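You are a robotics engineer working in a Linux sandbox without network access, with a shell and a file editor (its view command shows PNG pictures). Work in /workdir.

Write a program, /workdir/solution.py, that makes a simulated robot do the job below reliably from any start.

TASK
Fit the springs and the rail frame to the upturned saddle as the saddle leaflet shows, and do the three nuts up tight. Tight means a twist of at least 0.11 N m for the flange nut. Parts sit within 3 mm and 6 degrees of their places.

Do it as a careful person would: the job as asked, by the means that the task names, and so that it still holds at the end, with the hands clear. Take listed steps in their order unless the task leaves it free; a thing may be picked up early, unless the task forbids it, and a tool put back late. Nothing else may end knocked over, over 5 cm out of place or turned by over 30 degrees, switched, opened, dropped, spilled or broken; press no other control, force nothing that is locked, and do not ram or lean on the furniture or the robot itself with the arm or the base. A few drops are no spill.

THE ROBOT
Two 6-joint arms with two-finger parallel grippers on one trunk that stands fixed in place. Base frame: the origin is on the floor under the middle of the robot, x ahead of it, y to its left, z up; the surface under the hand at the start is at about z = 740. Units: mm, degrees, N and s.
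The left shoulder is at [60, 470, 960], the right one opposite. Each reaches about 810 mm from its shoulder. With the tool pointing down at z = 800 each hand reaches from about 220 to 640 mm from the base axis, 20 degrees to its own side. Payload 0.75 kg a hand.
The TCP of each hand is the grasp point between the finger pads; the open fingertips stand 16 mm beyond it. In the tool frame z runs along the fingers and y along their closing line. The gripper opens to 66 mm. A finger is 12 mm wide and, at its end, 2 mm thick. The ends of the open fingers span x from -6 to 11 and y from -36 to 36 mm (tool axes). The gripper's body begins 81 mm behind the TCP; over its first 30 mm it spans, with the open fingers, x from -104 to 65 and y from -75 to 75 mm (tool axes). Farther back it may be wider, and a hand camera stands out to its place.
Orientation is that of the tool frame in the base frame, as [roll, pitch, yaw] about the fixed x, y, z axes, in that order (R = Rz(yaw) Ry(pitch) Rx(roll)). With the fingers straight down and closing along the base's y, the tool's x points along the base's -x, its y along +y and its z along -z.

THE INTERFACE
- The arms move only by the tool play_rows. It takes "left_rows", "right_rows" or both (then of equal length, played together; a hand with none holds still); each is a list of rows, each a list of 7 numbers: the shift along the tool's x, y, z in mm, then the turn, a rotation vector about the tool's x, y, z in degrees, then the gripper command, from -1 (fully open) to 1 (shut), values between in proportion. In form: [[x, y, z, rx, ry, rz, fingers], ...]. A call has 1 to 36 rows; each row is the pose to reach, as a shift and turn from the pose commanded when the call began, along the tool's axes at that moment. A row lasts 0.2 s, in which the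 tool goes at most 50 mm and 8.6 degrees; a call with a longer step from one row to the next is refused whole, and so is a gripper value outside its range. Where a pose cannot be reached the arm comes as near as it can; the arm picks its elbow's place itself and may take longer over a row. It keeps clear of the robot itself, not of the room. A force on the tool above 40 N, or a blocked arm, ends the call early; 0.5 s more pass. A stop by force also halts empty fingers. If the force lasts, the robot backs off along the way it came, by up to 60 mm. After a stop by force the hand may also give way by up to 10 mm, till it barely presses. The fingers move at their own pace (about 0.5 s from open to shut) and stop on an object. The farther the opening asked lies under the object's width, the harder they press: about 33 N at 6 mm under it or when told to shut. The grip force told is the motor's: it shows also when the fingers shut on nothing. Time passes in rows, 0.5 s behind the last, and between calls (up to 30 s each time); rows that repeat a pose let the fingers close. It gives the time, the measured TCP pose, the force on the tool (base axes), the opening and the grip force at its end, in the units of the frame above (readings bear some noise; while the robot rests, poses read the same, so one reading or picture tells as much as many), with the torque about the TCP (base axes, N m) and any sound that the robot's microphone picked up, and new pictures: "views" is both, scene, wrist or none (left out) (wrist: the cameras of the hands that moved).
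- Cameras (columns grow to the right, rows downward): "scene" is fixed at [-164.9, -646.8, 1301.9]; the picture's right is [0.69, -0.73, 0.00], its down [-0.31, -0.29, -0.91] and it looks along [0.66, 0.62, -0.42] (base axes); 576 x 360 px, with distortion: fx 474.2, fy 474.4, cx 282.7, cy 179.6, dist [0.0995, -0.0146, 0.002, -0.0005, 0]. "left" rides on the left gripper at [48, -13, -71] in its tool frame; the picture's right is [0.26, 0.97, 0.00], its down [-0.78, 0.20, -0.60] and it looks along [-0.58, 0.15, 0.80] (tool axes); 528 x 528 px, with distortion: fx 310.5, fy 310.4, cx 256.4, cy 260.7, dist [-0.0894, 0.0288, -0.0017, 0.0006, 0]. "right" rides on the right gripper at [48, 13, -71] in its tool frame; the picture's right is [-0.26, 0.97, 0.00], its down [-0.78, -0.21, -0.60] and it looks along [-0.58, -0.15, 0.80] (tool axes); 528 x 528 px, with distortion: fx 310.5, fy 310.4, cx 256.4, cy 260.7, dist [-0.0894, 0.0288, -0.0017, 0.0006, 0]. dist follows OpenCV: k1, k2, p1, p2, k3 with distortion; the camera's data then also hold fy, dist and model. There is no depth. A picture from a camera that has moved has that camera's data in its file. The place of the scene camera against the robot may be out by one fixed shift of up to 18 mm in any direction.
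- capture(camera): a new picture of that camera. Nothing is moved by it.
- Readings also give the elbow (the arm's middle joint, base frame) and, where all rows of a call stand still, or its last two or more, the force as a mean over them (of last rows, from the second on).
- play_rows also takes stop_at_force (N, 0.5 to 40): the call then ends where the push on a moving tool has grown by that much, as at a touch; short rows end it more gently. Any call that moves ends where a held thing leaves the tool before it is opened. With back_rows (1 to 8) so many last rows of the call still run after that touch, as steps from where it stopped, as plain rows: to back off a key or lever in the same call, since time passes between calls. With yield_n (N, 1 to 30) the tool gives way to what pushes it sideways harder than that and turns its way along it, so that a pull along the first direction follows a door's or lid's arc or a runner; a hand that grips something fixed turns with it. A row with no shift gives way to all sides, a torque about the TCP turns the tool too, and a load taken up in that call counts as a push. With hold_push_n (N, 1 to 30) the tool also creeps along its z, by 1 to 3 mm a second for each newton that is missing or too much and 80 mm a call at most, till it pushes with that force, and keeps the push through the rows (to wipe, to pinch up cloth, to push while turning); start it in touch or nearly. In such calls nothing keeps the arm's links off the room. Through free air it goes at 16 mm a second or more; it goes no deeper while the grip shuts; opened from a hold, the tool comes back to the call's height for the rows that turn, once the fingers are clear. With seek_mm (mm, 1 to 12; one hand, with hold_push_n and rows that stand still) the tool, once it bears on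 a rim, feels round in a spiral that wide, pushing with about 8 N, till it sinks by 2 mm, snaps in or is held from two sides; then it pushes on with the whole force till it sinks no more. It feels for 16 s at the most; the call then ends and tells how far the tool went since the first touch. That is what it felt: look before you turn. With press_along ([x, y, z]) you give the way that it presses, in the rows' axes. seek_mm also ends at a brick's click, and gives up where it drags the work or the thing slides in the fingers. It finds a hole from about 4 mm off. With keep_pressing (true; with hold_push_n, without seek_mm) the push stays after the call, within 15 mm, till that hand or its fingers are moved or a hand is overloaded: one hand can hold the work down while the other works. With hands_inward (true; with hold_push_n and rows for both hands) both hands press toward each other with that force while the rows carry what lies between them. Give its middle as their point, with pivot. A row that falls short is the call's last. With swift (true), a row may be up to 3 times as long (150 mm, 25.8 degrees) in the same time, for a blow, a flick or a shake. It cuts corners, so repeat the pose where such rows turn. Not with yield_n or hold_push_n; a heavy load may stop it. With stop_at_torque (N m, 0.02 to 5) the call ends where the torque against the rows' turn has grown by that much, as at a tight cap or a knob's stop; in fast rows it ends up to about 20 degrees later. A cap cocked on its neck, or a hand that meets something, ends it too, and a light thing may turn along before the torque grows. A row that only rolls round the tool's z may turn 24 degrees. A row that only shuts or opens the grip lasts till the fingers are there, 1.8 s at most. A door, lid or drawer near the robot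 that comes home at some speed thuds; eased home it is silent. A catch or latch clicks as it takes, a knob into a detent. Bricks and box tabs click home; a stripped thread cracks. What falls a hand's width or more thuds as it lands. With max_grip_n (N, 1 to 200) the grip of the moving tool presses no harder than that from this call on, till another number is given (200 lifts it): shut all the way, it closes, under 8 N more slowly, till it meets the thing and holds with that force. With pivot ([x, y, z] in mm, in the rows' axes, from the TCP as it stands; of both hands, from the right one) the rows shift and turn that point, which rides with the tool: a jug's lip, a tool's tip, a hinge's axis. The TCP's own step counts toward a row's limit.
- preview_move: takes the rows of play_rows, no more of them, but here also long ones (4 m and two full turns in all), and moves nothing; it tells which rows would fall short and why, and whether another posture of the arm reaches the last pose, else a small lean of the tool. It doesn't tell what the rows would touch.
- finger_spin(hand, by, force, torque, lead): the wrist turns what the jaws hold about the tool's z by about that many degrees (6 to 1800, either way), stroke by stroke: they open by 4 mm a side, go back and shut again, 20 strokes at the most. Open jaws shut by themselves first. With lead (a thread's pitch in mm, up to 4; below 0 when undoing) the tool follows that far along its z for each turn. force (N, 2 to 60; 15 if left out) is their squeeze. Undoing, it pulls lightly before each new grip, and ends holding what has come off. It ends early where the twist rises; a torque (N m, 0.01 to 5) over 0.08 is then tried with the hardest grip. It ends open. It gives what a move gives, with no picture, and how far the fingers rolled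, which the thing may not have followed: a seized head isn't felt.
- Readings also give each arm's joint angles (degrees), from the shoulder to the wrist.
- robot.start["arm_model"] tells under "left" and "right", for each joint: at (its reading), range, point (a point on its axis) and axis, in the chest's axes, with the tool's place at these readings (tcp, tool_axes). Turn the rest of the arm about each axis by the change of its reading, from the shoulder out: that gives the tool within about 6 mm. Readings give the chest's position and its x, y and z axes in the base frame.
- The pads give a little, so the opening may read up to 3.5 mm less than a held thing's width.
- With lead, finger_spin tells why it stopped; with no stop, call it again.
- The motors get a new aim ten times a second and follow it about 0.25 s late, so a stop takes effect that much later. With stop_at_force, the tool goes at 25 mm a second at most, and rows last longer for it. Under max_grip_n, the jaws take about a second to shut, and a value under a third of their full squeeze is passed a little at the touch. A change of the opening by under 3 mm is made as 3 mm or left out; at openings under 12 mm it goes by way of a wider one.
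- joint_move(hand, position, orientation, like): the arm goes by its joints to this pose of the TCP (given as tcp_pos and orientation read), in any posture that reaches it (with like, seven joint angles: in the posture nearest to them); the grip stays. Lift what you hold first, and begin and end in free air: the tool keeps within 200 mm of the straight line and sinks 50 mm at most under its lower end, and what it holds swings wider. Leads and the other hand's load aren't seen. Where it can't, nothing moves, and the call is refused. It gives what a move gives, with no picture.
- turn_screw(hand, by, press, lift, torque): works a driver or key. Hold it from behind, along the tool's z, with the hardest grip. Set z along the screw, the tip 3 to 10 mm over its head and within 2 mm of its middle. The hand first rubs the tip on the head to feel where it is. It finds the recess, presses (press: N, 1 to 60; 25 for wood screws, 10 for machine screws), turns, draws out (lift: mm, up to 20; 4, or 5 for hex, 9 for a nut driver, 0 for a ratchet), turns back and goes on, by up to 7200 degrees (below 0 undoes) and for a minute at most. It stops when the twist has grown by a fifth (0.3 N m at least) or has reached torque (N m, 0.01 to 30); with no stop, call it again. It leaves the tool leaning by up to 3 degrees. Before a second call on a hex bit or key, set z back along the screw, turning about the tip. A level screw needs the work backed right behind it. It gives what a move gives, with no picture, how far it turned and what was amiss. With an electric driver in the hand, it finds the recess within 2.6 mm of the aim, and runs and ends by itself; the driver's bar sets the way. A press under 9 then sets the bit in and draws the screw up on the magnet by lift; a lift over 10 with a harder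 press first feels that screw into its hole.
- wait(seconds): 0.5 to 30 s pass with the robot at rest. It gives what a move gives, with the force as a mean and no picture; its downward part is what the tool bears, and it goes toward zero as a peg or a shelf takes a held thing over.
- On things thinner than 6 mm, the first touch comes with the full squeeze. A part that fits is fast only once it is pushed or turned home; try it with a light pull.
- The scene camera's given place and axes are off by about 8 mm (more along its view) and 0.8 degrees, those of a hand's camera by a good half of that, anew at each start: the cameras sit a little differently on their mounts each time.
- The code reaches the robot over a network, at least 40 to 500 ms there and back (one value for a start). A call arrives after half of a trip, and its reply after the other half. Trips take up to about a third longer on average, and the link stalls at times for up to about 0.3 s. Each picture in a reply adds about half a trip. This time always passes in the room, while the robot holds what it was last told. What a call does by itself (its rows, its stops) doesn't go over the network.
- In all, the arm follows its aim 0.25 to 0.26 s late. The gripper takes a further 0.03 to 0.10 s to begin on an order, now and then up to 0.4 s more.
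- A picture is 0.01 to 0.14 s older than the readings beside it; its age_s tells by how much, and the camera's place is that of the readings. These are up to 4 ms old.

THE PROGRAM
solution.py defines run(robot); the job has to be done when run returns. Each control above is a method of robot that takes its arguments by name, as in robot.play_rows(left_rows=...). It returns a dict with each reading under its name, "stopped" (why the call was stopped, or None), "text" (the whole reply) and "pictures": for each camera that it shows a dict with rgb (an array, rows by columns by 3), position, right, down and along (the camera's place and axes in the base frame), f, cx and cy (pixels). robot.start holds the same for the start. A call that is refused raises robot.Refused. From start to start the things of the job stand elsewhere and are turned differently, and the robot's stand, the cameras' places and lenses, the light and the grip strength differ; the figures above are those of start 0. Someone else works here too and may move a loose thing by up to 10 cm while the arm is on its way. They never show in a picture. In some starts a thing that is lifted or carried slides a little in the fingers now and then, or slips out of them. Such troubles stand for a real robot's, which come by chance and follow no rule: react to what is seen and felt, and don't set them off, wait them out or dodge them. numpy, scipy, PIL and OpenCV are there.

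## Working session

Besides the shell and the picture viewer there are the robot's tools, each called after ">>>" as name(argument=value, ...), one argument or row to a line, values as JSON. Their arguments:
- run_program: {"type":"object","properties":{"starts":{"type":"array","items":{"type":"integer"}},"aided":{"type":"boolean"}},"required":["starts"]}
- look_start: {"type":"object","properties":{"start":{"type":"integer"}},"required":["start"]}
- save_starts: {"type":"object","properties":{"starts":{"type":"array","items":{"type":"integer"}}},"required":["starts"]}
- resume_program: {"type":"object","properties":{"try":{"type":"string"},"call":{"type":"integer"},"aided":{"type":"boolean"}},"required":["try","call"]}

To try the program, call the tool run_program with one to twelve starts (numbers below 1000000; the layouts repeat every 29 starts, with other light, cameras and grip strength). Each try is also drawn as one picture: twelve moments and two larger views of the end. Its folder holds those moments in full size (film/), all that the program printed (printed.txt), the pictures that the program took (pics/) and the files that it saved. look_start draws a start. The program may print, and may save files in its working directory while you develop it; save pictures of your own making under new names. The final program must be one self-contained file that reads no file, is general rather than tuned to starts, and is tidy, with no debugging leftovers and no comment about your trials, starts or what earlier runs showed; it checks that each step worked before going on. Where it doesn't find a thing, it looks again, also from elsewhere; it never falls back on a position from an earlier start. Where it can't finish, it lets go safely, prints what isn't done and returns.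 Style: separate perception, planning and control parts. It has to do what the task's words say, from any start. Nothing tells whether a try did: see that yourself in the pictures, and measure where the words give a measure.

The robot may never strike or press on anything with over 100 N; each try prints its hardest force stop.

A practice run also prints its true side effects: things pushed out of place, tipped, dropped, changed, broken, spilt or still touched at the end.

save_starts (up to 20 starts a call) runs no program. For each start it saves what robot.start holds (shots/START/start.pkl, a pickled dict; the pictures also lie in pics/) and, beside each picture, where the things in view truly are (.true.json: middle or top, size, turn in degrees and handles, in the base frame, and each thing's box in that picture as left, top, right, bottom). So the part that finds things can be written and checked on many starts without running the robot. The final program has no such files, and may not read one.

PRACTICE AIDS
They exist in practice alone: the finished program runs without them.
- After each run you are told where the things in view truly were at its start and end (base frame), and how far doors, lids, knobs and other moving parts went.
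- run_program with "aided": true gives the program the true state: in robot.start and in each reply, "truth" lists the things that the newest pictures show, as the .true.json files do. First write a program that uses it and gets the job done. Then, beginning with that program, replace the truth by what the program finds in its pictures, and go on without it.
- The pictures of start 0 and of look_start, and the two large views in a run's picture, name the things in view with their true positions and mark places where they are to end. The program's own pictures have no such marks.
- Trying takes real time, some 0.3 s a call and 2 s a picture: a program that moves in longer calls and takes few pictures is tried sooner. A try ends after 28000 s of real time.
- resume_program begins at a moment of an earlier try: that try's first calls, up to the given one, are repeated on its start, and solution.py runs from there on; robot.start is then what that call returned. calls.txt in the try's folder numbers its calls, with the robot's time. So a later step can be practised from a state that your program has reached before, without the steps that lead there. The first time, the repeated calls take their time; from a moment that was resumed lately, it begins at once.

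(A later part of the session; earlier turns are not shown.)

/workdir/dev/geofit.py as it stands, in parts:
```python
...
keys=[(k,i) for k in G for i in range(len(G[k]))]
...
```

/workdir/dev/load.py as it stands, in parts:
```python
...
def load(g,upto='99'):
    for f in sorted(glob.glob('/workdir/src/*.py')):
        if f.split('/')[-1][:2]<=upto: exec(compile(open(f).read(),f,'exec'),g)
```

```bash
cd /workdir; cat src/10_geometry.py src/20_solids.py src/30_picture.py
```

```text
import cv2
import numpy as np
from scipy.interpolate import CubicSpline
from scipy.spatial import ConvexHull
from scipy.spatial.transform import Rotation


# ======================================================================================
# Geometry (mm and degrees; a pose is a 4 x 4 matrix)
# ======================================================================================

X_AXIS, Y_AXIS, Z_AXIS = np.eye(3)


def unit(v):
    v = np.asarray(v, float)
    return v / np.maximum(np.linalg.norm(v, axis=-1, keepdims=True), 1e-9)


def length(v):
    return float(np.linalg.norm(v))


def turn(rotvec):
    return cv2.Rodrigues(np.radians(np.asarray(rotvec, float)))[0]


def rotvec_of(matrix):
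    return Rotation.from_matrix(matrix[:3, :3]).as_rotvec(degrees=True)


def pose(place=(0, 0, 0), rotation=None):
    matrix = np.eye(4)
    matrix[:3, 3] = place
    if rotation is not None:
        matrix[:3, :3] = rotation
    return matrix


def flat_pose(x, y, z, yaw=0.0):
    return pose((x, y, z), turn(yaw * Z_AXIS))


def inverse(matrix):
    return pose(-matrix[:3, :3].T @ matrix[:3, 3], matrix[:3, :3].T)


def carry(matrix, points):
    return np.asarray(points, float) @ matrix[:3, :3].T + matrix[:3, 3]


def nudged(matrix, twist):
    """The pose shifted by twist[:3] and turned about its own origin by twist[3:]."""
    return pose(matrix[:3, 3] + twist[:3], turn(twist[3:]) @ matrix[:3, :3])


def twist_between(start, end):
    return np.r_[end[:3, 3] - start[:3, 3], rotvec_of(end[:3, :3] @ start[:3, :3].T)]


def shifted(matrix, shift):
    return pose(matrix[:3, 3] + shift, matrix[:3, :3])


def turned_about(matrix, point, rotvec):
    rotation = turn(rotvec)
    return pose(point + rotation @ (matrix[:3, 3] - point), rotation @ matrix[:3, :3])


def angle_between(a, b):
    return float(np.degrees(np.arctan2(length(np.cross(a, b)), np.dot(a, b))))


def swing(a, b):
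    """The shortest rotation vector that takes direction a to direction b."""
    return unit(np.cross(a, b)) * angle_between(a, b)


def bearing(v):
    return float(np.degrees(np.arctan2(v[1], v[0])))


def wrapped(angle, period=360.0):
    return (angle + period / 2) % period - period / 2


def circle(count):
    angles = (np.arange(count) + 0.5) * 2 * np.pi / count
    return np.c_[np.cos(angles), np.sin(angles), np.zeros(count)]


def along(start, end, step):
    count = max(1, int(round(length(np.subtract(end, start)) / step)))
    return start + (np.arange(count)[:, None] + 0.5) / count * np.subtract(end, start)


# ======================================================================================
# Solids: each gives its outline as seen from an eye, and where rays strike it
# ======================================================================================

DARK, LIGHT, METAL, PLAIN = range(4)    # how a solid stands out from what is behind it


def grazing(points, tangents, outward, eye, rounding):
    """Outline points of a rounded edge, with the normals of their planes through the eye."""
    normals = unit(np.cross(tangents, points - eye))
    normals *= np.where(np.sum(normals * outward, 1) < 0, -1.0, 1.0)[:, None]
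    return points + rounding * normals, normals


def wall_outline(base, outward, low, high, eye, rounding):
    """The outline of an upright wall: its far edge where it faces the eye, else its near one."""
    near, far = (high, low) if eye[2] > (low + high) / 2 else (low, high)
    facing = np.sum((eye - base) * outward, 1) > 0
    points = base - rounding * outward
    heights = np.where(facing, far, near)
    points[:, 2] = heights + rounding * np.sign((low + high) / 2 - heights)
    return (*grazing(points, np.cross(Z_AXIS, outward), outward, eye, rounding), facing)


def slab_span(eye, rays, low, high):
    rise = np.where(np.abs(rays[:, 2]) < 1e-6, 1e-6, rays[:, 2])
    a, b = (low - eye[2]) / rise, (high - eye[2]) / rise
    return np.maximum(np.minimum(a, b), 0.0), np.maximum(a, b)


class Rod:
    def __init__(self, start, end, radius, look, step=2.5):
        self.start, self.end = np.array(start, float), np.array(end, float)
        self.radius, self.look = radius, look
        self.axis, self.span = unit(self.end - self.start), length(self.end - self.start)
        self.line = along(self.start, self.end, step)

    def outline(self, eye):
        side = unit(np.cross(self.axis, self.line - eye))
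        normals = np.r_[side, -side]
        return np.r_[self.line, self.line] + self.radius * normals, normals

    def strike(self, eye, rays):
        offset, slant = self.start - eye, rays @ self.axis
        place = (slant * (rays @ offset) - offset @ self.axis) / np.maximum(1 - slant ** 2, 1e-6)
        nearest = offset + np.clip(place, 0, self.span)[:, None] * self.axis
        depth = np.sum(nearest * rays, 1)
        gap = np.sum(nearest ** 2, 1) - depth ** 2
        return np.where((gap < self.radius ** 2) & (depth > 0), depth, np.inf)

    def surface(self):
        return self.line, np.full(len(self.line), self.radius)


class Disc:
    """An upright cylinder, with or without a bore. edges: which of its edges show well."""

    def __init__(self, x, y, radius, low, high, look, bore=0.0, rounding=0.0, edges=("rim",), step=2.0):
        self.centre, self.radius, self.low, self.high = np.array([x, y, 0.0]), radius, low, high
        self.look, self.bore, self.rounding, self.edges = look, bore, rounding, edges
        self.ring = circle(max(10, int(round(2 * np.pi * radius / step))))
        self.flank = Rod((x, y, low), (x, y, high), radius, look)

    def outline(self, eye):
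        pieces = [(np.zeros((0, 3)), np.zeros((0, 3)))]
        if "rim" in self.edges or "top" in self.edges:
            points, normals, facing = wall_outline(self.centre + self.radius * self.ring, self.ring,
                                                   self.low, self.high, eye, self.rounding)
            keep = np.ones_like(facing) if "rim" in self.edges else ~facing
            pieces.append((points[keep], normals[keep]))
        if "flank" in self.edges and length((eye - self.centre)[:2]) > 2 * self.radius:
            pieces.append(self.flank.outline(eye))
        if "bore" in self.edges:
            ring = circle(16)
            pieces.append(wall_outline(self.centre + self.bore * ring, -ring, self.low, self.high, eye, 0)[:2])
        return tuple(np.concatenate(column) for column in zip(*pieces))

    def strike(self, eye, rays):
        enter, leave = slab_span(eye, rays, self.low, self.high)
        offset, flat = (eye - self.centre)[:2], rays[:, :2]
        speed, lead = np.maximum(np.sum(flat ** 2, 1), 1e-9), flat @ offset

        def radius2(depth):
            return offset @ offset + 2 * lead * depth + speed * depth ** 2

        nearest = np.clip(-lead / speed, enter, np.maximum(leave, enter))
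        struck = (leave > enter) & (radius2(nearest) < self.radius ** 2)
        struck &= np.maximum(radius2(enter), radius2(leave)) > self.bore ** 2
        side = (-lead - np.sqrt(np.maximum(lead ** 2 - speed * (offset @ offset - self.radius ** 2), 0))) / speed
        return np.where(struck, np.maximum(enter, side), np.inf)

    def surface(self):
        levels = np.linspace(self.low, self.high, 2 + int((self.high - self.low) / 6))
        rings = [self.centre + self.radius * self.ring[::2] + z * Z_AXIS for z in levels]
        rings.append(self.centre + self.radius / 2 * self.ring[::3] + self.high * Z_AXIS)
        points = np.concatenate(rings)
        return points, np.zeros(len(points))


class Prism:
    """An upright prism over a polygon that is given anticlockwise."""

    def __init__(self, corners, low, high, look, rounding=0.0, edges=("rim",), step=2.5):
        self.corners = np.c_[np.array(corners, float), np.zeros(len(corners))]
        self.low, self.high, self.look, self.rounding, self.edges = low, high, look, rounding, edges
        self.sides = np.roll(self.corners, -1, 0) - self.corners
        lines = [along(a, a + side, step) for a, side in zip(self.corners, self.sides)]
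        self.base = np.concatenate(lines)
        self.outward = np.repeat(unit(np.cross(self.sides, Z_AXIS)), [len(line) for line in lines], 0)

    def outline(self, eye):
        points, normals, facing = wall_outline(self.base, self.outward, self.low, self.high, eye, self.rounding)
        keep = np.full(len(points), "rim" in self.edges) | (~facing & ("top" in self.edges))
        return points[keep], normals[keep]

    def covers(self, points):
        above = self.corners[:, 1] > points[:, 1:2]
        run = self.sides[:, 0] / np.where(np.abs(self.sides[:, 1]) < 1e-9, 1e-9, self.sides[:, 1])
        crossing = self.corners[:, 0] + (points[:, 1:2] - self.corners[:, 1]) * run > points[:, :1]
        return np.sum((above != np.roll(above, -1, 1)) & crossing, 1) % 2 == 1

    def strike(self, eye, rays):
        enter, leave = slab_span(eye, rays, self.low, self.high)
        struck = np.full(len(rays), np.inf)
        for share in (1.0, 0.5, 0.0):
            depth = enter + share * (leave - enter)
            struck = np.where((leave > enter) & self.covers(eye + depth[:, None] * rays), depth, struck)
        return struck

    def surface(self):
        points = np.r_[self.base + self.low * Z_AXIS, self.base + self.high * Z_AXIS]
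        return points, np.zeros(len(points))


class Skirt:
    """The saddle's wall, whose top is a round bead along a closed curve."""

    look = DARK

    def __init__(self, half_curve, height, radius, count=200):
        half = np.array(half_curve, float)
        knots = np.r_[half, half[-2::-1] * (-1, 1)]
        steps = np.r_[0, np.cumsum(np.linalg.norm(np.diff(knots, axis=0), axis=1))]
        spline = CubicSpline(steps, knots, bc_type="periodic")
        places = np.arange(count) * steps[-1] / count
        self.line = np.c_[spline(places), np.full(count, height)]
        self.tangents = unit(np.c_[spline(places, 1), np.zeros(count)])
        self.outward = np.cross(self.tangents, Z_AXIS)
        self.height, self.radius = height, radius
        self.outer = Prism((self.line + radius * self.outward)[::4, :2], 0, height, DARK)
        self.inner = Prism((self.line - radius * self.outward)[::4, :2], 0, height, DARK)

    def outline(self, eye):
        sight = unit(self.line - eye)
        lean = np.sum(sight * self.outward, 1)
        side = np.sign(lean)[:, None] * self.outward
        points, normals = grazing(self.line, self.tangents, side, eye, self.radius)
        keep = (lean > 0.2) | (lean < -0.08)
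        return points[keep], normals[keep]

    def strike(self, eye, rays):
        enter, leave = slab_span(eye, rays, 0.0, self.height)
        top, foot = eye + enter[:, None] * rays, eye + leave[:, None] * rays
        floor = top + (foot - top) * 0.3
        inside = self.inner.covers(top) & self.inner.covers(floor)
        struck = (self.outer.covers(top) | self.outer.covers(floor) | self.outer.covers(foot)) & ~inside
        return np.where(struck & (leave > enter), enter, np.inf)

    def surface(self):
        return self.line, np.full(len(self.line), self.radius)


class Hull:
    """The convex hull of some points; it only hides and obstructs."""

    def __init__(self, points):
        self.planes = np.unique(np.round(ConvexHull(points).equations, 6), axis=0)

    def hides(self, eye, rays, margin):
        height, rate = self.planes[:, :3] @ eye + self.planes[:, 3] - margin, rays @ self.planes[:, :3].T
        depth = -height / np.where(np.abs(rate) < 1e-9, 1e-9, rate)
        return np.where(rate < 0, depth, 0).max(1) < np.where(rate >= 0, depth, np.inf).min(1)

    def distance(self, points):
        return (points @ self.planes[:, :3].T + self.planes[:, 3]).max(-1)


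def box(x0, x1, y0, y1):
    return [(x0, y0), (x1, y0), (x1, y1), (x0, y1)]


def mirrored(half):
    """A polygon or point set from its half at x >= 0."""
    return list(half) + [(-x, y) for x, y in half[::-1] if x > 0]


# ======================================================================================
# Perception: pictures and their edges
# ======================================================================================


class Picture:
    """A hand camera's picture. Its pose (x right, y down, z along the view) is set from outside."""

    def __init__(self, data):
        self.rgb = np.asarray(data["rgb"])
        self.size = np.array(self.rgb.shape[1::-1])
        self.focal = np.array([data["f"], data.get("fy", data["f"])], float)
        self.centre = np.array([data["cx"], data["cy"]], float)
        self.dist = np.array(data.get("dist", np.zeros(5)), float)
        self.pose = np.eye(4)
        self.free = np.ones(self.rgb.shape[:2], bool)      # where the fingers are not
        red, green, blue = cv2.split(cv2.GaussianBlur(self.rgb.astype(np.float32), (0, 0), 0.6))
        self.bright = 0.45 * red + 0.55 * green
        self.warm = (red - blue) / (red + blue + 20)

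    @property
    def eye(self):
        return self.pose[:3, 3]

    def project(self, points):
        """Pixels of points; points that are not well ahead of the lens land far outside."""
        local = (np.asarray(points, float) - self.eye) @ self.pose[:3, :3]
        depth = np.maximum(local[..., 2], 1e-3)
        x, y = local[..., 0] / depth, local[..., 1] / depth
        r2 = x * x + y * y
        ahead = r2 < 2.6
        x, y, r2 = np.where(ahead, x, 0), np.where(ahead, y, 0), np.where(ahead, r2, 0)
        k1, k2, p1, p2, k3 = self.dist
        gain = 1 + r2 * (k1 + r2 * (k2 + r2 * k3))
        bent = np.stack([x * gain + 2 * p1 * x * y + p2 * (r2 + 2 * x * x),
                         y * gain + 2 * p2 * x * y + p1 * (r2 + 2 * y * y)], -1)
        return np.where(ahead[..., None], bent * self.focal + self.centre, -1e4)

    def rays(self, pixels):
        matrix = np.array([[self.focal[0], 0, self.centre[0]], [0, self.focal[1], self.centre[1]], [0, 0, 1]])
        flat = cv2.undistortPointsIter(np.asarray(pixels, float).reshape(-1, 1, 2), matrix, self.dist,
                                       None, None, (cv2.TERM_CRITERIA_COUNT, 12, 0)).reshape(-1, 2)
        return unit(np.c_[flat, np.ones(len(flat))]) @ self.pose[:3, :3].T

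    def framed(self, pixels, border=4):
        return np.all((pixels >= border) & (pixels < self.size - 1 - border), -1)

    def shows(self, pixels):
        column, row = np.moveaxis(np.clip(np.rint(pixels), 0, self.size - 1).astype(int), -1, 0)
        return self.framed(pixels) & self.free[row, column]

    @staticmethod
    def sample(layer, pixels):
        pixels = pixels.astype(np.float32)
        return cv2.remap(layer, pixels[..., 0], pixels[..., 1], cv2.INTER_LINEAR, borderMode=cv2.BORDER_REPLICATE)

    def edge_strength(self, pixels, looks):
        """Along each row of pixels (half a pixel apart, going outward): how much it looks like that edge."""
        bright, warm = self.sample(self.bright, pixels), self.sample(self.warm, pixels)
        level = cv2.blur(bright, (17, 1))[:, 1:-1] + 25
        rise, warming = (bright[:, 2:] - bright[:, :-2]) / level, 1.5 * (warm[:, 2:] - warm[:, :-2])
        metal = np.hypot(0.6 * rise, np.maximum(warming, 0)) * np.clip(0.6 + 40 * warming, 0, 1)
        return np.choose(looks[:, None], [rise, -rise, metal, np.abs(rise)])


class Edges:
    """Outline points of bodies in one picture, each with the edges found across it."""

    CANDIDATES, FAINTEST = 3, 0.02

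    def __init__(self, picture, points, normals, looks, reach):
        self.points, self.normals = points, normals
        self.pixels = picture.project(points)
        across = (picture.project(points + 0.05 * normals) - self.pixels) / 0.05
        self.scale = np.maximum(np.linalg.norm(across, axis=1), 1e-3)
        self.across = across / self.scale[:, None]
        self.offsets = self.strengths = np.zeros((0, self.CANDIDATES))
        if len(points):
            self._search(picture, looks, reach)

    def _search(self, picture, looks, reach):
        steps = np.arange(-2 * reach - 2, 2 * reach + 3) / 2
        strength = picture.edge_strength(self.pixels[:, None] + steps[:, None] * self.across[:, None], looks)
        strength = cv2.GaussianBlur(strength, (5, 1), 1.0)
        before, here, after = strength[:, :-2], strength[:, 1:-1], strength[:, 2:]
        peaks = np.where((here >= before) & (here > after) & (here > self.FAINTEST), here, 0)
        places = steps[2:-2] + 0.25 * (after - before) / np.maximum(2 * here - before - after, 1e-9)
        best = np.argsort(-peaks, axis=1)[:, :self.CANDIDATES]
        self.strengths = np.take_along_axis(peaks, best, 1)
        self.offsets = np.where(self.strengths > 0, np.take_along_axis(places, best, 1), 1e3)

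    def match(self, expected, tolerance):
        """For outlines moved by `expected` pixels: the misses to the likeliest edges, and their weights."""
        misses = self.offsets - expected[:, None]
        trust = np.minimum(self.strengths / 0.08, 1) * self.strengths / np.maximum(self.strengths[:, :1], 1e-6)
        weights = trust / (1 + (misses / tolerance) ** 2) ** 2
        best = np.argmax(weights, 1)[:, None]
        return np.take_along_axis(misses, best, 1)[:, 0], np.take_along_axis(weights, best, 1)[:, 0]

    def slopes(self, centre):
        """Pixels that the outline moves per mm of shift and per degree of turn about centre."""
        return self.scale[:, None] * np.c_[self.normals, np.radians(np.cross(self.points - centre, self.normals))]


class Body:
    """Solids that move as one."""

    def __init__(self, name, solids, where=None):
        self.name, self.solids, self.pose = name, solids, where

    def outline(self, eye):
        local = carry(inverse(self.pose), eye)
        pieces = [solid.outline(local) for solid in self.solids]
        owners = np.repeat(np.arange(len(pieces)), [len(points) for points, _ in pieces])
        points, normals = (np.concatenate(column) for column in zip(*pieces))
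        looks = np.array([solid.look for solid in self.solids])[owners]
        return carry(self.pose, points), normals @ self.pose[:3, :3].T, looks, owners

    def strikes(self, eye, rays):
        local, turned = carry(inverse(self.pose), eye), rays @ self.pose[:3, :3]
        return [(solid.look, solid.strike(local, turned)) for solid in self.solids]


def clear_outline(picture, body, others):
    """The body's outline where it is in the picture, unhidden and not before its own like."""
    points, normals, looks, owners = body.outline(picture.eye)
    keep = np.flatnonzero(picture.shows(picture.project(points)))
    if len(keep):
        depth = np.linalg.norm(points[keep] - picture.eye, axis=1)
        beside = points[keep] + normals[keep] * (0.7 + 2.5 * depth / picture.focal[0])[:, None]
        rays, clear = unit(beside - picture.eye), np.ones(len(keep), bool)
        for other in [body] + [o for o in others if o is not body]:
            for look, struck in other.strikes(picture.eye, rays):
                alike = (looks[keep] == look) & (look != LIGHT)
                clear &= (struck > depth - 0.5) & ~(alike & np.isfinite(struck))
        keep = keep[clear]
    return points[keep], normals[keep], looks[keep], keep
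```

```bash
cd /workdir; cat dev/load.py dev/base.py dev/kin.py dev/geo.py dev/sheet.py
```

```text
import glob,sys
def source(upto='99'):
    return ''.join(open(f).read() for f in sorted(glob.glob('/workdir/src/*.py')) if f.split('/')[-1][:2]<=upto)
def load(g,upto='99'):
    for f in sorted(glob.glob('/workdir/src/*.py')):
        if f.split('/')[-1][:2]<=upto: exec(compile(open(f).read(),f,'exec'),g)
import numpy as np, cv2, pickle, time, os, sys
from scipy.spatial.transform import Rotation as Rot

def rpy(a): return Rot.from_euler('xyz', a, degrees=True).as_matrix()
def rv(v): return Rot.from_rotvec(v, degrees=True).as_matrix()
def torv(R): return Rot.from_matrix(R).as_rotvec(degrees=True)
DOWN = np.diag([-1., 1., -1.])
def Rz(a): return rv([0,0,a])
def Ry(a): return rv([0,a,0])
def Rx(a): return rv([a,0,0])
LOG=[]
class Arm:
    def __init__(s, robot, side):
        s.robot=robot; s.side=side; s.grip=-1
        s.take(robot.start); s.cp=s.p.copy(); s.cR=s.R.copy()
    def take(s, r):
        s.r=r; s.p=np.array(r[s.side+'_tcp_pos'],float); s.R=rpy(r[s.side+'_orientation'])
    def rows(s,p,R,grip,step=40,ang=7,hold=0):
        d=s.cR.T@(np.array(p,float)-s.cp); w=torv(s.cR.T@R)
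        n=int(max(1,np.ceil(np.linalg.norm(d)/step),np.ceil(np.linalg.norm(w)/ang)))
        rows=[list(d*k/n)+list(w*k/n)+[grip] for k in range(1,n+1)]
        return rows+[rows[-1]]*hold
    def go(s,p=None,R=None,grip=None,step=40,ang=7,hold=0,**kw):
        p=s.cp if p is None else np.array(p,float); R=s.cR if R is None else R
        if grip is not None: s.grip=grip
        rows=s.rows(p,R,s.grip,step,ang,hold)
        r=s.robot.play_rows(**{s.side+'_rows':[[float(x) for x in q] for q in rows]},**kw)
        s.take(r); s.cp=p.copy(); s.cR=R.copy()
        print(f"{s.side} t={r['time']:.1f} cmd {np.round(p,1)} err {np.round(s.p-p,1)} rot {np.round(torv(s.R@R.T),1)} F {r[s.side+'_force']} T {r[s.side+'_torque']} op {r[s.side+'_opening']} gf {r[s.side+'_grasp_force']} stop {r['stopped']}")
        LOG.append(r)
        return r
    def snap(s,tag=''):
        r=s.robot.capture(camera=s.side); r['tag']=tag; LOG.append(r); return r
def dump():
    pickle.dump(LOG,open('log.pkl','wb'))
import numpy as np
from scipy.spatial.transform import Rotation as Rot
def rpy(a): return Rot.from_euler('xyz', a, degrees=True).as_matrix()
def rv(v): return cv2.Rodrigues(np.radians(np.asarray(v,float)))[0]
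def torv(R): return Rot.from_matrix(R).as_rotvec(degrees=True)
import cv2
J=[0,1,3,4,5,6]
class Kin:
    def __init__(s,start,side):
        m=start['arm_model'][side]
        c=np.array([0,0,960.])
        s.at=np.array(m['at'])[J]; s.rng=np.array(m['range'])[J]
        s.pt=np.array(m['point'])[J]+c; s.ax=np.array(m['axis'],float)[J]; s.ax/=np.linalg.norm(s.ax,axis=1)[:,None]
        s.tcp=np.array(m['tcp'])+c
        A=np.array(m['tool_axes']).T; u,_,v=np.linalg.svd(A); s.R0=u@v
    def fk(s,q,full=False):
        R=np.eye(3); t=np.zeros(3); P=[];A=[]
        for i in range(6):
            P.append(R@s.pt[i]+t); A.append(R@s.ax[i])
            Q=rv(s.ax[i]*(q[i]-s.at[i]))
            t=t+R@(s.pt[i]-Q@s.pt[i]); R=R@Q
        p=R@s.tcp+t; Rt=R@s.R0
        return (p,Rt,np.array(P),np.array(A)) if full else (p,Rt)
    def jac(s,q):
        p,R,P,A=s.fk(q,True)
        return p,R,np.vstack([np.cross(A,p-P).T*np.pi/180,A.T])
    def ik(s,p,R,q):
        q=np.array(q,float)
        for _ in range(50):
            pp,RR,Jm=s.jac(q)
            e=np.r_[p-pp,torv(R@RR.T)]
            if np.abs(e).max()<1e-4: break
            d=np.linalg.solve(Jm.T@Jm+1e-4*np.eye(6),Jm.T@e)
            q+=d*min(1,15/np.abs(d).max())
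        return q
import sys; sys.path.insert(0,'/workdir/dev')
import load; load.load(globals(),'30')
import pickle, sfm, scipy.sparse as sp
from sheet import sheet
np.set_printoptions(precision=2,suppress=True,linewidth=200)
G0=dict(
 rim=[-128, 11.5,-125, 19,-116.5, 22.5,-103, 24.5,-77, 27.5,-56, 33.5,-36, 44,-15, 62,6, 82.5,26.5, 95,47, 98,68, 94,88, 80,107, 60,118, 34,123.5, 126], rimz=[31,2.2],
 plate=[67, 61,49, 84,55, 87,80, 67,103, 113], platez=[20,23], nplate=[15,-118,-77,20,23],
 riv=[103,28,100,3.3,23.5, 10,-114], stud=[60,75,4,112, -98,81], peg=[108,57,63,131,39,-62,-144,8,24], sad=[0.,0.],
 cup=[21,3,14,9,0.5], cupz=[7.5,3.5], brace=[60,11,5.5,7,9,4], nut=[9,2,6.5,11,8],
 frame=[-40,-240,34], eye=[11,5.5,4,13,-27], rail=[2.8, 56,64,2, 50,54,2, 21.5,22,5, -39,5, 9,-68,-15, 4,-88,-25], tube=[-9,14.5,11.5,0,26], block=[13,26,-22,3,-1,12], post=[8,4],
)
def build(G):
    r=G['rim']; half=[(0,r[0])]+list(zip(r[1:-1:2],r[2:-1:2]))+[(0,r[-1])]
    p=G['plate']; pl=[(0,p[0])]+list(zip(p[1:-1:2],p[2:-1:2]))+[(0,p[-1])]
    n=G['nplate']; v=G['riv']; s=G['stud']; g=G['peg']
    sad=[Skirt(half,*G['rimz']),Prism(mirrored(pl),*G['platez'],DARK),Prism(box(-n[0],n[0],n[1],n[2]),n[3],n[4],DARK)]
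    sad+=[Disc(x,y,v[3],v[4]-.5,v[4],LIGHT) for x,y in mirrored([(0,v[0]),(v[1],v[2]),(v[5],v[6])])]
    sad+=[Disc(x,y,s[2],lo,hi,METAL,rounding=0.8,edges=('top','flank')) for x,y,lo,hi in [(s[0],s[1],26,s[3]),(-s[0],s[1],26,s[3]),(0,s[4],32,s[5])]]
    sad+=[Disc(0,s[4],7,23,30,METAL,edges=())]
    B=[Body('saddle',sad,flat_pose(455+G['sad'][0],15+G['sad'][1],749))]
    f=G['frame']; e=G['eye']
    pegs=[Disc(x-25,y+5,g[7],0,g[8],LIGHT,rounding=1.0,edges=('top',)) for x,y in mirrored([(g[0],g[1]),(g[2],g[3]),(g[4],g[5]),(0,g[6])])]
    pegs+=[Disc(f[0]+x,f[1]+y,G['post'][0],0,f[2]+z,DARK,edges=('flank',)) for x,y,z in [(s[0],s[1],0),(-s[0],s[1],0),(0,s[4],e[4])]]
    B.append(Body('board',[Prism(box(-150,150,-370,370),-9,0,LIGHT,edges=('top',),step=4)]+pegs,flat_pose(480,10,749)))
    c=G['cup']; cup=[Disc(0,0,c[0],0,c[1],DARK,rounding=c[4]),Disc(0,0,c[2],c[1],c[3],DARK,rounding=1.0)]
    for x in (385,460):
        B.append(Body('cup',cup,flat_pose(x,200,749+G['cupz'][0]))); B.append(Body('cup',cup,pose((x,340,749+G['cupz'][1]+9),turn((180,0,0)))))
    b=G['brace']
    B.append(Body('brace',[Disc(x,0,b[1],0,b[5],METAL,bore=b[2],edges=('rim','bore'),rounding=.4) for x in (-b[0],b[0])]+[Prism(box(-51,51,-b[3],b[3]),0,b[5],METAL,rounding=.4)],flat_pose(550,295,749+b[4],90)))
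    u=G['nut']
    for y in (-167,-229,-291):
        B.append(Body('nut',[Disc(0,0,u[0],0,u[1],DARK),Prism(circle(6)[:,:2]*u[2]/np.cos(np.pi/6),u[1],u[3],DARK,rounding=.4,edges=('top',))],flat_pose(555,y,749+u[4],NUTYAW)))
    r=G['rail']; t=G['tube']; k=G['block']; fr=[]
    for m in (1,-1):
        pts=np.array([r[1:4],r[4:7],r[7:10],[r[7],r[10],r[11]],r[12:15],r[15:18]])*(m,1,1)
        fr+=[Rod(a,b,r[0],DARK) for a,b in zip(pts[:-1],pts[1:])]
        fr+=[Disc(m*s[0],s[1],e[0],0,e[2],DARK,bore=e[1],rounding=.5,edges=('rim','bore')),Prism(box(*sorted((m*k[0],m*k[1])),k[2],k[3]),k[4],k[5],METAL,rounding=1)]
    fr+=[Disc(0,s[4],e[3],e[4],e[4]+e[2],DARK,bore=e[1],rounding=.5,edges=('rim','bore')),Disc(0,t[0],t[1],t[3],t[4],METAL,bore=t[2],edges=('rim','bore'),rounding=.4)]
    B.append(Body('frame',fr,flat_pose(480+f[0],10+f[1],749+f[2])))
    for x,y,rr,h in [(600,357,20,60),(460,270,20,60),(600,156,12,40)]:
        B.append(Body('spring',[Disc(0,0,rr,0,h,METAL,edges=())],flat_pose(x,y,749)))
    return B
NUTYAW=0
V=pickle.load(open('/workdir/tmp/V11.pkl','rb')); P=[r['pictures'][r['side']] for r in V]
MN={'left':pose((48.2,-12.8,-71),turn((-31.16,-23.98,72.43))),'right':pose((48.2,12.8,-71),turn((-25.68,-33.36,100.79)))}
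MT={'left':nudged(MN['left'],np.array([1.32,-1.49,-2.74,-.06,-.19,-.43])),'right':nudged(MN['right'],np.array([-3.09,1.71,-5.23,.32,.03,0]))}
WEDGE=Hull([(10.2,.2,15.7),(-.8,.1,15.6),(10,3,15.7),(-.8,3,15.6),(-26,7,-53),(22,5.5,-42),(20.5,26,-40),(-24,28,-53)])
KNUCK=Hull([(x,y,z) for y in (5.5,23.5) for x,z in [(22,-40),(27.5,-44),(29.5,-49),(28,-55),(21,-59),(21,-70),(-26,-70),(-26,-53)]])
def fmask(q,M,op):
    q.pose=M; g=np.stack(np.meshgrid(np.arange(132)*4+1.5,np.arange(132)*4+1.5),-1).reshape(-1,2); r=q.rays(g); h=np.zeros(len(r),bool)
    for sg in (1,-1):
        for H in (WEDGE,KNUCK): h|=H.hides(M[:3,3]*(1,sg,1)-(0,op/2,0),r*(1,sg,1),0.5)
    return cv2.dilate(cv2.resize(h.reshape(132,132).astype(np.uint8),(528,528),interpolation=cv2.INTER_NEAREST),np.ones((9,9)))==0
def pictures():
    out=[]
    for p,r in zip(P,V):
        q=Picture(p); q.free=fmask(q,MT[r['side']],r[r['side']+'_opening']); out.append(q)
    return out
def overlay(q,B,s=2,reach=4,crop=None):
    im=cv2.resize(np.where(q.free[...,None],q.rgb,q.rgb//2+np.uint8([0,0,90])),None,fx=s,fy=s,interpolation=cv2.INTER_CUBIC)
    for b in B:
        pts,n,lk,_=clear_outline(q,b,B); E=Edges(q,pts,n,lk,reach)
        if not len(pts): continue
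        m,w=E.match(np.zeros(len(pts)),1.5)
        for uv,ww in zip(E.pixels,w): cv2.circle(im,tuple(np.rint(((uv+.5)*s-.5)*8).astype(int)),10,(0,255,0) if ww>0.2 else (255,0,255),-1,cv2.LINE_AA,3)
    return im if crop is None else im[crop[1]*s:crop[3]*s,crop[0]*s:crop[2]*s]
import sys
from PIL import Image, ImageDraw
def sheet(files,out,cols=2,scale=1.0,rot=0,crop=None,labels=None):
    ims=[Image.open(f).convert('RGB') if isinstance(f,str) else Image.fromarray(f) for f in files]
    if crop: ims=[i.crop(crop) for i in ims]
    if rot: ims=[i.rotate(rot,expand=True) for i in ims]
    ims=[i.resize((int(i.width*scale),int(i.height*scale)),Image.LANCZOS) for i in ims]
    w=max(i.width for i in ims);h=max(i.height for i in ims)
    W=Image.new('RGB',(w*cols,h*((len(ims)+cols-1)//cols)))
    for k,i in enumerate(ims):
        if labels: ImageDraw.Draw(i).text((3,3),str(labels[k]),fill=(255,255,0))
        W.paste(i,(w*(k%cols),h*(k//cols)))
    W.save(out)
```

```bash
cd /workdir; cat dev/geofit.py dev/fingerfit.py dev/err.py solution.py; python -c "
import pickle,numpy as np
np.set_printoptions(precision=2,suppress=True,linewidth=200)
Rs,ts,X,G=pickle.load(open('tmp/geo1.pkl','rb'))
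for k,v in G.items(): print(k,np.round(v,2))
s=pickle.load(open('shots/0/start.pkl','rb'))
print(s.keys()); print(s['arm_model']); print(s['text'])
"; ls shots/0 shots/0/pics; cat shots/0/pics/*scene.true.json | head -c 6000
```

```text
import sys; sys.path.insert(0,'/workdir/dev')
from geo import *
import geo, copy
from sfm import skew
_,_,_,ci,pi,x,e=pickle.load(open('tmp/sfm11.pkl','rb'))
Rs,ts,X,G=pickle.load(open(sys.argv[1],'rb'))
for k in G0: G.setdefault(k,G0[k])
G={k:list(map(float,v)) for k,v in G.items()}
exec(sys.argv[3])
keys=[(k,i) for k in G for i in range(len(G[k]))]
g0=np.array([G[k][i] for k,i in keys])
Ps=pictures(); nc=len(Ps); ng=len(keys)
for reach,tol,free in eval(sys.argv[2]):
    B=build(G); Bp=[]
    for k,i in keys if free else []:
        H=copy.deepcopy(G); H[k][i]+=1e-3; Bp.append(build(H))
    sig=lambda b: pickle.dumps([b.pose]+[{k:v for k,v in s.__dict__.items() if isinstance(v,(np.ndarray,float,int))} for s in b.solids])
    sg=[sig(b) for b in B]; aff=[[j for j,bb in enumerate(Bp) if sig(bb[bi])!=sg[bi]] for bi in range(len(B))]
    D=[]
    for c,q in enumerate(Ps):
        q.pose=pose(ts[c],Rs[c])
        for bi,b in enumerate(B):
            if b.name=='spring': continue
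            pts,n,lk,keep=clear_outline(q,b,B)
            if not len(pts): continue
            E=Edges(q,pts,n,lk,reach); full=b.outline(q.eye)[0]
            Jg=np.zeros((len(pts),ng))
            for j in aff[bi]:
                f2=Bp[j][bi].outline(q.eye)[0]
                if len(f2)!=len(full): continue
                d=((f2[keep]-pts)*n).sum(1)/1e-3; Jg[:,j]=np.where(np.abs(d)<5,d,0)*E.scale
            S=-E.slopes(q.eye); S[:,3:]*=180/np.pi
            D.append((c,b.name,E,S,Jg))
    dc=np.zeros((nc,6)); dg=np.zeros(ng); g=np.array([G[k][i] for k,i in keys])
    for it in range(5):
        Y=np.einsum('nji,nj->ni',Rs[ci],X[pi]-ts[ci]); z=np.maximum(Y[:,2],10)
        r=(Y[:,:2]/z[:,None]-x)*310
        Dm=np.zeros((len(r),2,3)); Dm[:,0,0]=Dm[:,1,1]=310/z; Dm[:,:,2]=-310*Y[:,:2]/z[:,None]**2
        JX=Dm@Rs[ci].transpose(0,2,1); Jw=JX@skew(X[pi]-ts[ci])
        e=np.linalg.norm(r,axis=1); w=1/(1+(e/1.0)**2)/0.5
        Jf=np.concatenate([-JX,Jw,JX],2)*w[:,None,None]
        cols=np.concatenate([ci[:,None]*6+np.arange(6),6*nc+pi[:,None]*3+np.arange(3)],1); cols=np.repeat(cols[:,None],2,1).ravel()
        Jm=sp.csr_matrix((Jf.ravel(),(np.repeat(np.arange(2*len(r)),9),cols)),shape=(2*len(r),6*nc+3*len(X)))
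        H=(Jm.T@Jm).tocsc()+sp.diags(np.r_[np.zeros(6*nc),np.full(3*len(X),1e-4)]); gr=Jm.T@(r*w[:,None]).ravel()
        Bm=H[:6*nc,6*nc:];C=H[6*nc:,6*nc:].tobsr((3,3)); Ci=sp.bsr_matrix((np.linalg.inv(C.data),C.indices,C.indptr))
        A=np.zeros((6*nc+ng,)*2); b=np.zeros(6*nc+ng)
        A[:6*nc,:6*nc]=H[:6*nc,:6*nc].toarray()-(Bm@Ci@Bm.T).toarray(); b[:6*nc]=-(gr[:6*nc]-Bm@(Ci@gr[6*nc:]))
        st={}
        for c,name,E,S,Jg in D:
            m,w=E.match(S@dc[c]+Jg@dg,tol); m=np.where(w>1e-6,m,0); Jx=np.c_[S,Jg]; idx=np.r_[6*c+np.arange(6),6*nc+np.arange(ng)]
            A[np.ix_(idx,idx)]+=Jx.T@(Jx*(4*w)[:,None]); b[idx]+=Jx.T@(4*w*m); st.setdefault(name,[]).append(np.c_[m,w])
        pw=np.array([1e7 if (k,i) in FIX or k in FIX else 1/2.**2 for k,i in keys]) if free else 1e7
        A[np.arange(6*nc,6*nc+ng),np.arange(6*nc,6*nc+ng)]+=pw; b[6*nc:]-=pw*(g+dg-g0)
        A[np.arange(6*nc),np.arange(6*nc)]+=1e-2
        d=np.linalg.solve(A,b); dcs=d[:6*nc].reshape(-1,6); dc+=dcs; dg+=d[6*nc:]
        X=X-(Ci@(gr[6*nc:]+Bm.T@d[:6*nc])).reshape(-1,3)
        ts=ts+dcs[:,:3]; Rs=Rotation.from_rotvec(dcs[:,3:]).as_matrix()@Rs
    for (k,i),v in zip(keys,g+dg): G[k][i]=float(v)
    st={k:np.concatenate(v) for k,v in st.items()}
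    print(reach,tol,'sift',np.median(e).round(2),{k:(round((v[:,1]>0.2).mean(),2).item(),round(np.std(v[v[:,1]>.1,0]),2).item(),round(np.mean(v[v[:,1]>.1,0]),2).item()) for k,v in st.items()},flush=True)
for k in G: print(k,np.round(G[k],1).tolist())
pickle.dump((Rs,ts,X,G),open('tmp/geo1.pkl','wb'))
B=build(G)
for q,R,t in zip(Ps,Rs,ts): q.pose=pose(t,R)
sheet([overlay(Ps[i],B,crop=(0,0,528,400)) for i in (4,27,15,54,42,63)],'tmp/a.png',2,0.8)
import sys; sys.path.insert(0,'/workdir/dev')
from geo import *
MN={'left':pose((48.2,-12.8,-71),turn((-31.16,-23.98,72.43))),'right':pose((48.2,12.8,-71),turn((-25.68,-33.36,100.79)))}
F0=np.array([[10.2,-0.7,13.5],[1.5,-1,12.5],[-22,6,-43],[10.2,1.3,13.5],[19.4,23.9,-35.4]])  # A,B,base,A',outer knee
def ridges(F,op,eye):
    Pn=[];Nn=[]
    for sg in (1,-1):
        f=(F+(0,op/2,0))*(1,sg,1); mid=f.mean(0)
        for a,b,n,lo,hi in ((0,1,10,.1,.9),(1,2,40,.02,.9),(3,4,40,.03,.7)):
            if a==1 and (eye[1]-f[1,1])*sg>-6: lo=hi=0.3
            p=f[a]+np.linspace(lo,hi,n)[:,None]*(f[b]-f[a]); p,nn=grazing(p,np.tile(unit(f[b]-f[a]),(n,1)),p-mid,eye,0); Pn.append(p);Nn.append(nn*(lo!=hi))
    return np.concatenate(Pn),np.concatenate(Nn)
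groups=[]
for s in MN:
    for k in range(40):
        if k==11: continue
        r=pickle.load(open(f'shots/{k}/start.pkl','rb')); groups.append([s,[(Picture(r['pictures'][s]),66.)],k])
    groups.append([s,[(Picture(p),66. if r[s+'_opening']>60 else r[s+'_opening']) for p,r in zip(P,V) if r['side']==s and r[s+'_opening']>10][:14],11])
F=F0.copy(); TW=np.zeros((len(groups),6)); pri=np.array([3,3,3,.3,.3,.3])**-2.
rng=np.random.default_rng(0)
for rnd,(reach,tol) in enumerate([(24,2),(8,2),(4,1),(24,1.5),(4,1),(3,.7),(3,.7)]):
    D=[]
    for gi,(s,pics,k) in enumerate(groups):
        if reach>20: TW[gi]=0
        L=[]
        for q,op in pics:
            q.pose=nudged(MN[s],TW[gi]); p,n=ridges(F,op,q.eye); ok=q.framed(q.project(p))&(np.abs(n).sum(1)>0)
            E=Edges(q,p[ok],n[ok],np.full(ok.sum(),PLAIN if 0 else DARK),reach)
            Jg=np.stack([((ridges(F+1e-3*np.eye(15)[j].reshape(5,3),op,q.eye)[0]-p)*n).sum(1)[ok]/1e-3*E.scale for j in range(15)],1)
            L.append((E,-E.slopes(q.eye),Jg))
        d=np.zeros(6)
        if reach>20:
            H=np.c_[rng.normal(0,3,(1500,3)),np.zeros((1500,3))]
            d=H[np.argmax([sum(E.match(S@h,3)[1].sum() for E,S,_ in L[:2]) for h in H])]
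        D.append([L,d])
    dg=np.zeros(15)
    for it in range(8):
        n=6*len(groups)+15; A=np.zeros((n,n)); b=np.zeros(n); q=[]
        for gi,(L,d) in enumerate(D):
            idx=np.r_[6*gi+np.arange(6),n-15+np.arange(15)]
            for E,S,Jg in L:
                m,w=E.match(S@d+Jg@dg,tol); Jx=np.c_[S,Jg]; A[np.ix_(idx,idx)]+=Jx.T@(Jx*w[:,None]); b[idx]+=Jx.T@(w*m)
            q.append(((w>.2).mean(),np.std(m[w>.2])))
            A[idx[:6],idx[:6]]+=pri; b[idx[:6]]-=pri*(TW[gi]+d)
        pw=1e4 if rnd<1 else 0.1
        A[idx[6:],idx[6:]]+=pw; b[idx[6:]]-=pw*((F-F0).ravel()+dg)
        x=np.linalg.solve(A,b); dg+=x[-15:]
        for gi in range(len(D)): D[gi][1]=D[gi][1]+x[6*gi:6*gi+6]
    F+=dg.reshape(5,3); TW+=np.array([d for _,d in D]); q=np.array(q)
    print(rnd,np.median(q,0),(q[:,0]<.4).sum())
print(F)
for s in MN:
    m=np.array([g[0]==s for g in groups])&(q[:,0]>.5); print(s,TW[m].mean(0),TW[m].std(0),np.abs(TW[m]).max(0))
print([(g[0],TW[i]) for i,g in enumerate(groups) if g[2] in (0,11)])
import sys; sys.path.insert(0,'/workdir/dev')
from geo import *
from kin import Kin,J
Rs,ts,X,G=pickle.load(open('tmp/geo1.pkl','rb'))
st=pickle.load(open('shots/11/start.pkl','rb'))
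K={s:Kin(st,s) for s in ('left','right')}
for i,r in enumerate(V):
    s=r['side']; T=pose(r[s+'_tcp_pos'],Rotation.from_euler('xyz',r[s+'_orientation'],degrees=True).as_matrix())
    Tt=pose(ts[i],Rs[i])@inverse(MT[s]); q=np.array(r[s+'_joint angles'])[J]
    qr=K[s].ik(T[:3,3],T[:3,:3],q); qt=K[s].ik(Tt[:3,3],Tt[:3,:3],q); qc=K[s].ik(r['cp'],r['cR'],q)
    if i in (1,2,3,4,40,41,42,43): continue
    f=lambda v,n=1:' '.join(f'{x:{5 if n else 4}.{n}f}' for x in v)
    print(f'{i:2d}',f(qr,0),'|',f(twist_between(T,Tt)),'|',f(qt-qr,2),'|',f(np.sign(qr-qc)*(np.abs(qr-qc)>.1),0))
import sys; sys.path.insert(0,'/workdir/dev')
from base import *
from kin import Kin,J
np.set_printoptions(precision=2,suppress=True,linewidth=200)
def pose(side,p,yaw,pitch):
    S=np.array([60,470 if side=='left' else -470])
    return Rz(yaw)@Ry(-pitch)@DOWN
def run(robot):
    rng=np.random.default_rng(1)
    arms={s:Arm(robot,s) for s in ('left','right')}
    LOG.append(robot.start)
    def visit(A,p,yaw,pitch,roll=0):
        R=Rz(yaw)@Rx(roll)@Ry(-pitch)@DOWN
        W=np.array(p)-200*R[:,2]-np.array([60,470 if A.side=='left' else -470,960])
        if np.linalg.norm(W)>595: print('skip',p,yaw,pitch); return
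        if p[2]<890 or A.cp[2]<890:
            A.go([A.cp[0],A.cp[1],max(A.cp[2],900)]); A.go([p[0],p[1],max(900,p[2])],R)
        r=A.go(p,R,hold=3,views='wrist'); r['side']=A.side; r['cp']=A.cp; r['cR']=A.cR
    A=arms['left']; B=arms['right']
    B.go([300,-400,1000],DOWN)
    for g in (-1,-0.5,0,0.5,1,-1):
        A.grip=g; visit(A,[400,200,930],0,0)
    for p,yaw,pitch in [((400,100,1000),0,0),((400,100,1000),-45,0),((400,100,1000),-90,0),((400,200,950),-90,0),((400,200,950),-45,-10),((400,200,950),0,-10),((400,200,950),45,-10),((400,200,950),90,0),
        ((395,95,890),-45,0),((395,95,890),0,0),((395,95,890),45,0),((395,95,890),-90,0),((395,95,890),-135,0),((515,95,890),-45,10),((515,95,890),-90,10),((515,95,890),0,15),((455,95,890),-45,30),((455,15,900),-50,30),((455,-50,900),-55,35),((440,160,890),-90,35),
        ((385,200,800),-30,0),((385,200,800),-30,25),((385,340,800),0,0),((385,340,800),0,35),((460,340,800),-60,20),((550,295,800),0,0),((550,295,800),-30,20),((520,295,850),0,0),((460,270,850),0,0),((420,270,900),0,0),((420,270,900),-60,0),((560,330,850),0,15),((560,160,850),-30,20)]:
        visit(A,p,yaw,pitch)
    A.go([A.cp[0],A.cp[1],950]); A.go([300,400,1000],DOWN)
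    for g in (-1,-0.5,0,0.5,1,-1):
        B.grip=g; visit(B,[420,-200,930],0,0)
    for p,yaw,pitch in [((400,-100,1000),0,0),((400,-100,1000),45,0),((400,-100,1000),90,0),((420,-200,950),90,0),((420,-200,950),45,-10),((420,-200,950),0,-10),((420,-200,950),-45,-10),((420,-200,950),-90,0),
        ((455,-85,890),45,0),((455,-85,890),0,0),((455,-85,890),-45,0),((455,-85,890),90,0),((455,-85,890),135,0),((455,-85,890),45,25),((455,0,900),50,30),((455,60,900),55,35),
        ((440,-240,850),0,0),((440,-240,850),60,0),((440,-240,850),120,0),((440,-240,850),-60,0),((440,-240,850),-120,0),((440,-240,840),90,35),((440,-240,840),0,35),((440,-300,840),30,15),((440,-180,840),30,15),
        ((555,-229,795),0,0),((555,-229,790),30,25),((555,-167,795),30,10),((555,-291,795),60,0)]:
        visit(B,p,yaw,pitch)
    dump()
rim [-126.54   11.   -123.49   18.25 -115.     21.01 -102.     22.42  -81.     25.15  -59.     31.21  -35.4    43.09  -10.     57.04    7.3    78.39   28.4    91.98   48.     97.15   66.5    94.09
   88.     80.    107.82   59.6   118.78   34.3   124.93  127.26]
rimz [28.13  2.54]
plate [ 67.89  60.06  49.86  82.02  55.84  86.08  81.96  65.97 103.95 113.94]
platez [21.22 23.29]
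nplate [  15.02 -114.1   -72.21   21.48   22.72]
riv [ 103.83   28.03   99.84    2.65   24.72   10.04 -110.15]
stud [ 59.96  75.96   4.02 112.24 -94.18  81.91]
peg [ 108.5    57.05   61.78  130.03   38.57  -59.28 -139.83    7.25   24.52]
sad [ 0.06 -0.9 ]
cup [20.88  3.45 14.    9.    0.5 ]
cupz [8.79 4.57]
brace [60.05 10.21  5.2   7.24 11.55  4.  ]
nut [ 9.   2.   6.5 11.   8. ]
frame [ -40.05 -240.98   35.52]
eye [ 11.12   5.5    3.    13.08 -26.64]
rail [  2.98  56.49  63.6    1.15  46.37  47.33   2.76  21.07  23.68   2.66 -36.39   2.15   9.58 -67.36 -23.76   3.52 -87.71 -22.56]
tube [-7.12 14.4  11.33 -4.   25.15]
block [ 13.68  24.16 -18.66   4.08  -2.    12.36]
post [8.01 4.  ]
dict_keys(['stopped', 'text', 'time', 'left_tcp_pos', 'left_orientation', 'left_force', 'left_torque', 'left_opening', 'left_grasp_force', 'left_joint angles', 'left_elbow', 'right_tcp_pos', 'right_orientation', 'right_force', 'right_torque', 'right_opening', 'right_grasp_force', 'right_joint angles', 'right_elbow', 'chest position', 'chest axes', 'pictures', 'arm_model'])
{'left': {'at': [40.31, 6.43, 0.0, 90.42, -0.04, 84.06, 40.14], 'range': [[-175.0, 175.0], [-104.0, 70.0], [0.0, 0.0], [2.0, 178.0], [-175.0, 175.0], [-105.0, 126.0], [-175.0, 175.0]], 'point': [[60.0, 470.0, -48.0], [60.0, 470.0, 0.0], [60.0, 470.0, 0.0], [130.8, 410.0, 291.4], [282.2, 281.5, 267.6], [357.9, 217.3, 255.7], [356.7, 218.4, 150.9]], 'axis': [[0.0, 0.0, -1.0], [0.6469, 0.7626, 0.0], [0.0, 0.0, 0.0], [0.6469, 0.7626, 0.0], [-0.7571, 0.6423, 0.1193], [0.647, 0.7625, 0.0008], [0.0116, -0.0109, 0.9999]], 'slides': [False, False, False, False, False, False, False], 'tcp': [355.7, 219.5, 55.9], 'tool_axes': [[-0.9999, 0.0022, 0.0108], [0.0023, 0.9999, 0.0108], [-0.0108, 0.0108, -0.9999]]}, 'right': {'at': [54.09,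 26.14, 0.0, 66.44, 0.01, 88.34, 53.76], 'range': [[-175.0, 175.0], [-104.0, 70.0], [0.0, 0.0], [2.0, 178.0], [-175.0, 175.0], [-105.0, 126.0], [-175.0, 175.0]], 'point': [[60.0, -470.0, -48.1], [60.0, -470.0, 0.0], [60.0, -470.0, 0.0], [168.9, -319.7, 243.1], [286.0, -157.8, 234.1], [344.6, -76.9, 229.6], [343.6, -78.3, 124.9]], 'axis': [[0.0, 0.0, 1.0], [-0.81, 0.5865, 0.0], [0.0, 0.0, 0.0], [-0.81, 0.5865, 0.0], [0.5859, 0.8091, -0.0449], [-0.8099, 0.5865, 0.0002], [-0.0095, -0.0128, -0.9999]], 'slides': [False, False, False, False, False, False, False], 'tcp': [342.8, -79.5, 29.9], 'tool_axes': [[-1.0, -0.0049, 0.0088], [-0.005, 0.9999, -0.0127], [-0.0087, -0.0128, -0.9999]]}}
time: 0.0
left_tcp_pos: [355.6, 219.4, 1015.9]
left_orientation: [179.4, -0.6, 179.9]
left_force: [0.2, -0.3, -0.8]
left_torque: [-0.02, 0.02, 0.01]
left_opening: 66.1
left_grasp_force: 0.1
left_joint angles: [40.3, 6.4, 0.0, 90.4, 0.0, 84.1, 40.1]
left_elbow: [131.1, 410.0, 1251.2]
right_tcp_pos: [342.8, -79.5, 989.8]
right_orientation: [-179.3, -0.5, -179.7]
right_force: [0.1, -0.4, -0.3]
right_torque: [-0.03, 0.03, 0.0]
right_opening: 66.1
right_grasp_force: 0.0
right_joint angles: [54.1, 26.1, 0.0, 66.4, 0.0, 88.3, 53.8]
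right_elbow: [169.1, -319.9, 1202.9]
chest position: [-0.1, -0.2, 960.0]
chest axes: [[1.0, 0.0, 0.0], [0.0, 1.0, 0.0], [0.0, 0.0, 1.0]]
shots/0:
pics
start.pkl

shots/0/pics:
000_left.json
000_left.png
000_left.true.json
000_right.json
000_right.png
000_right.true.json
000_scene.json
000_scene.png
000_scene.true.json
{"time_s": 0.0, "things": [{"name": "spring cup", "centre": [385.0, 200.0, 761.0], "size": [42.0, 42.0, 9.0], "yaw": -90.0, "tilt": 0, "foot_top_z": [757.0, 766.0], "box": [174, 206, 193, 217]}, {"name": "spring cup", "centre": [385.0, 340.0, 757.0], "size": [42.0, 42.0, 9.0], "yaw": -90.0, "tilt": 180, "foot_top_z": [753.0, 762.0], "box": [142, 189, 159, 197]}, {"name": "large coil spring", "centre": [301.0, 238.0, 770.0], "size": [40.0, 38.0, 60.0], "yaw": 24.0, "tilt": 0, "foot_top_z": [740.0, 800.0], "box": [131, 199, 152, 231]}, {"name": "spring cup", "centre": [460.0, 200.0, 761.0], "size": [42.0, 42.0, 9.0], "yaw": -90.0, "tilt": 0, "foot_top_z": [757.0, 766.0], "box": [200, 196, 218, 205]}, {"name": "spring cup", "centre": [460.0, 340.0, 757.0], "size": [42.0, 42.0, 9.0], "yaw": -90.0, "tilt": 180, "foot_top_z": [753.0, 762.0], "box": [167, 180, 184, 189]}, {"name": "large coil spring", "centre": [596.0, 147.0, 779.0], "size": [40.0, 38.0, 60.0], "yaw": -131.0, "tilt": 0, "foot_top_z": [749.0, 809.0], "box": [256, 170, 265, 195]}, {"name": "small nose spring", "centre": [609.0, -37.0, 769.0], "size": [24.0, 23.0, 40.0], "yaw": -138.0, "tilt": 0, "foot_top_z": [749.0, 789.0], "box": [316, 200, 327, 218]}, {"name": "rail frame", "centre": [400.0, -257.0, 764.0], "size": [194.0, 141.0, 54.0], "yaw": 131.0, "tilt": 10, "foot_top_z": [721.0, 807.0], "box": [322, 276, 402, 332]}, {"name": "cross brace", "centre": [550.0, 295.0, 760.0], "size": [142.0, 22.0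, 4.0], "yaw": -90.0, "tilt": 0, "foot_top_z": [758.0, 762.0], "box": [196, 170, 232, 188]}, {"name": "flange nut", "centre": [555.0, -167.0, 762.0], "size": [18.0, 18.0, 11.0], "yaw": -90.0, "tilt": 0, "foot_top_z": [757.0, 768.0], "box": [349, 237, 357, 246]}, {"name": "flange nut", "centre": [555.0, -229.0, 762.0], "size": [18.0, 18.0, 11.0], "yaw": -90.0, "tilt": 0, "foot_top_z": [757.0, 768.0], "box": [373, 248, 382, 258]}, {"name": "flange nut", "centre": [555.0, -291.0, 762.0], "size": [18.0, 18.0, 11.0], "yaw": -90.0, "tilt": 0, "foot_top_z": [757.0, 768.0], "box": [400, 261, 410, 271]}, {"name": "saddle top", "centre": [455.0, 15.0, 805.0], "size": [259.0, 200.0, 112.0], "yaw": -90.0, "tilt": 0, "foot_top_z": [749.0, 861.0], "box": [198, 169, 269, 245]}, {"name": "saddle board", "centre": [480.0, 10.0, 764.0], "size": [740.0, 300.0, 47.0], "yaw": -90.0, "tilt": 0, "foot_top_z": [740.0, 787.0], "box": [121, 165, 459, 359]}]}
```

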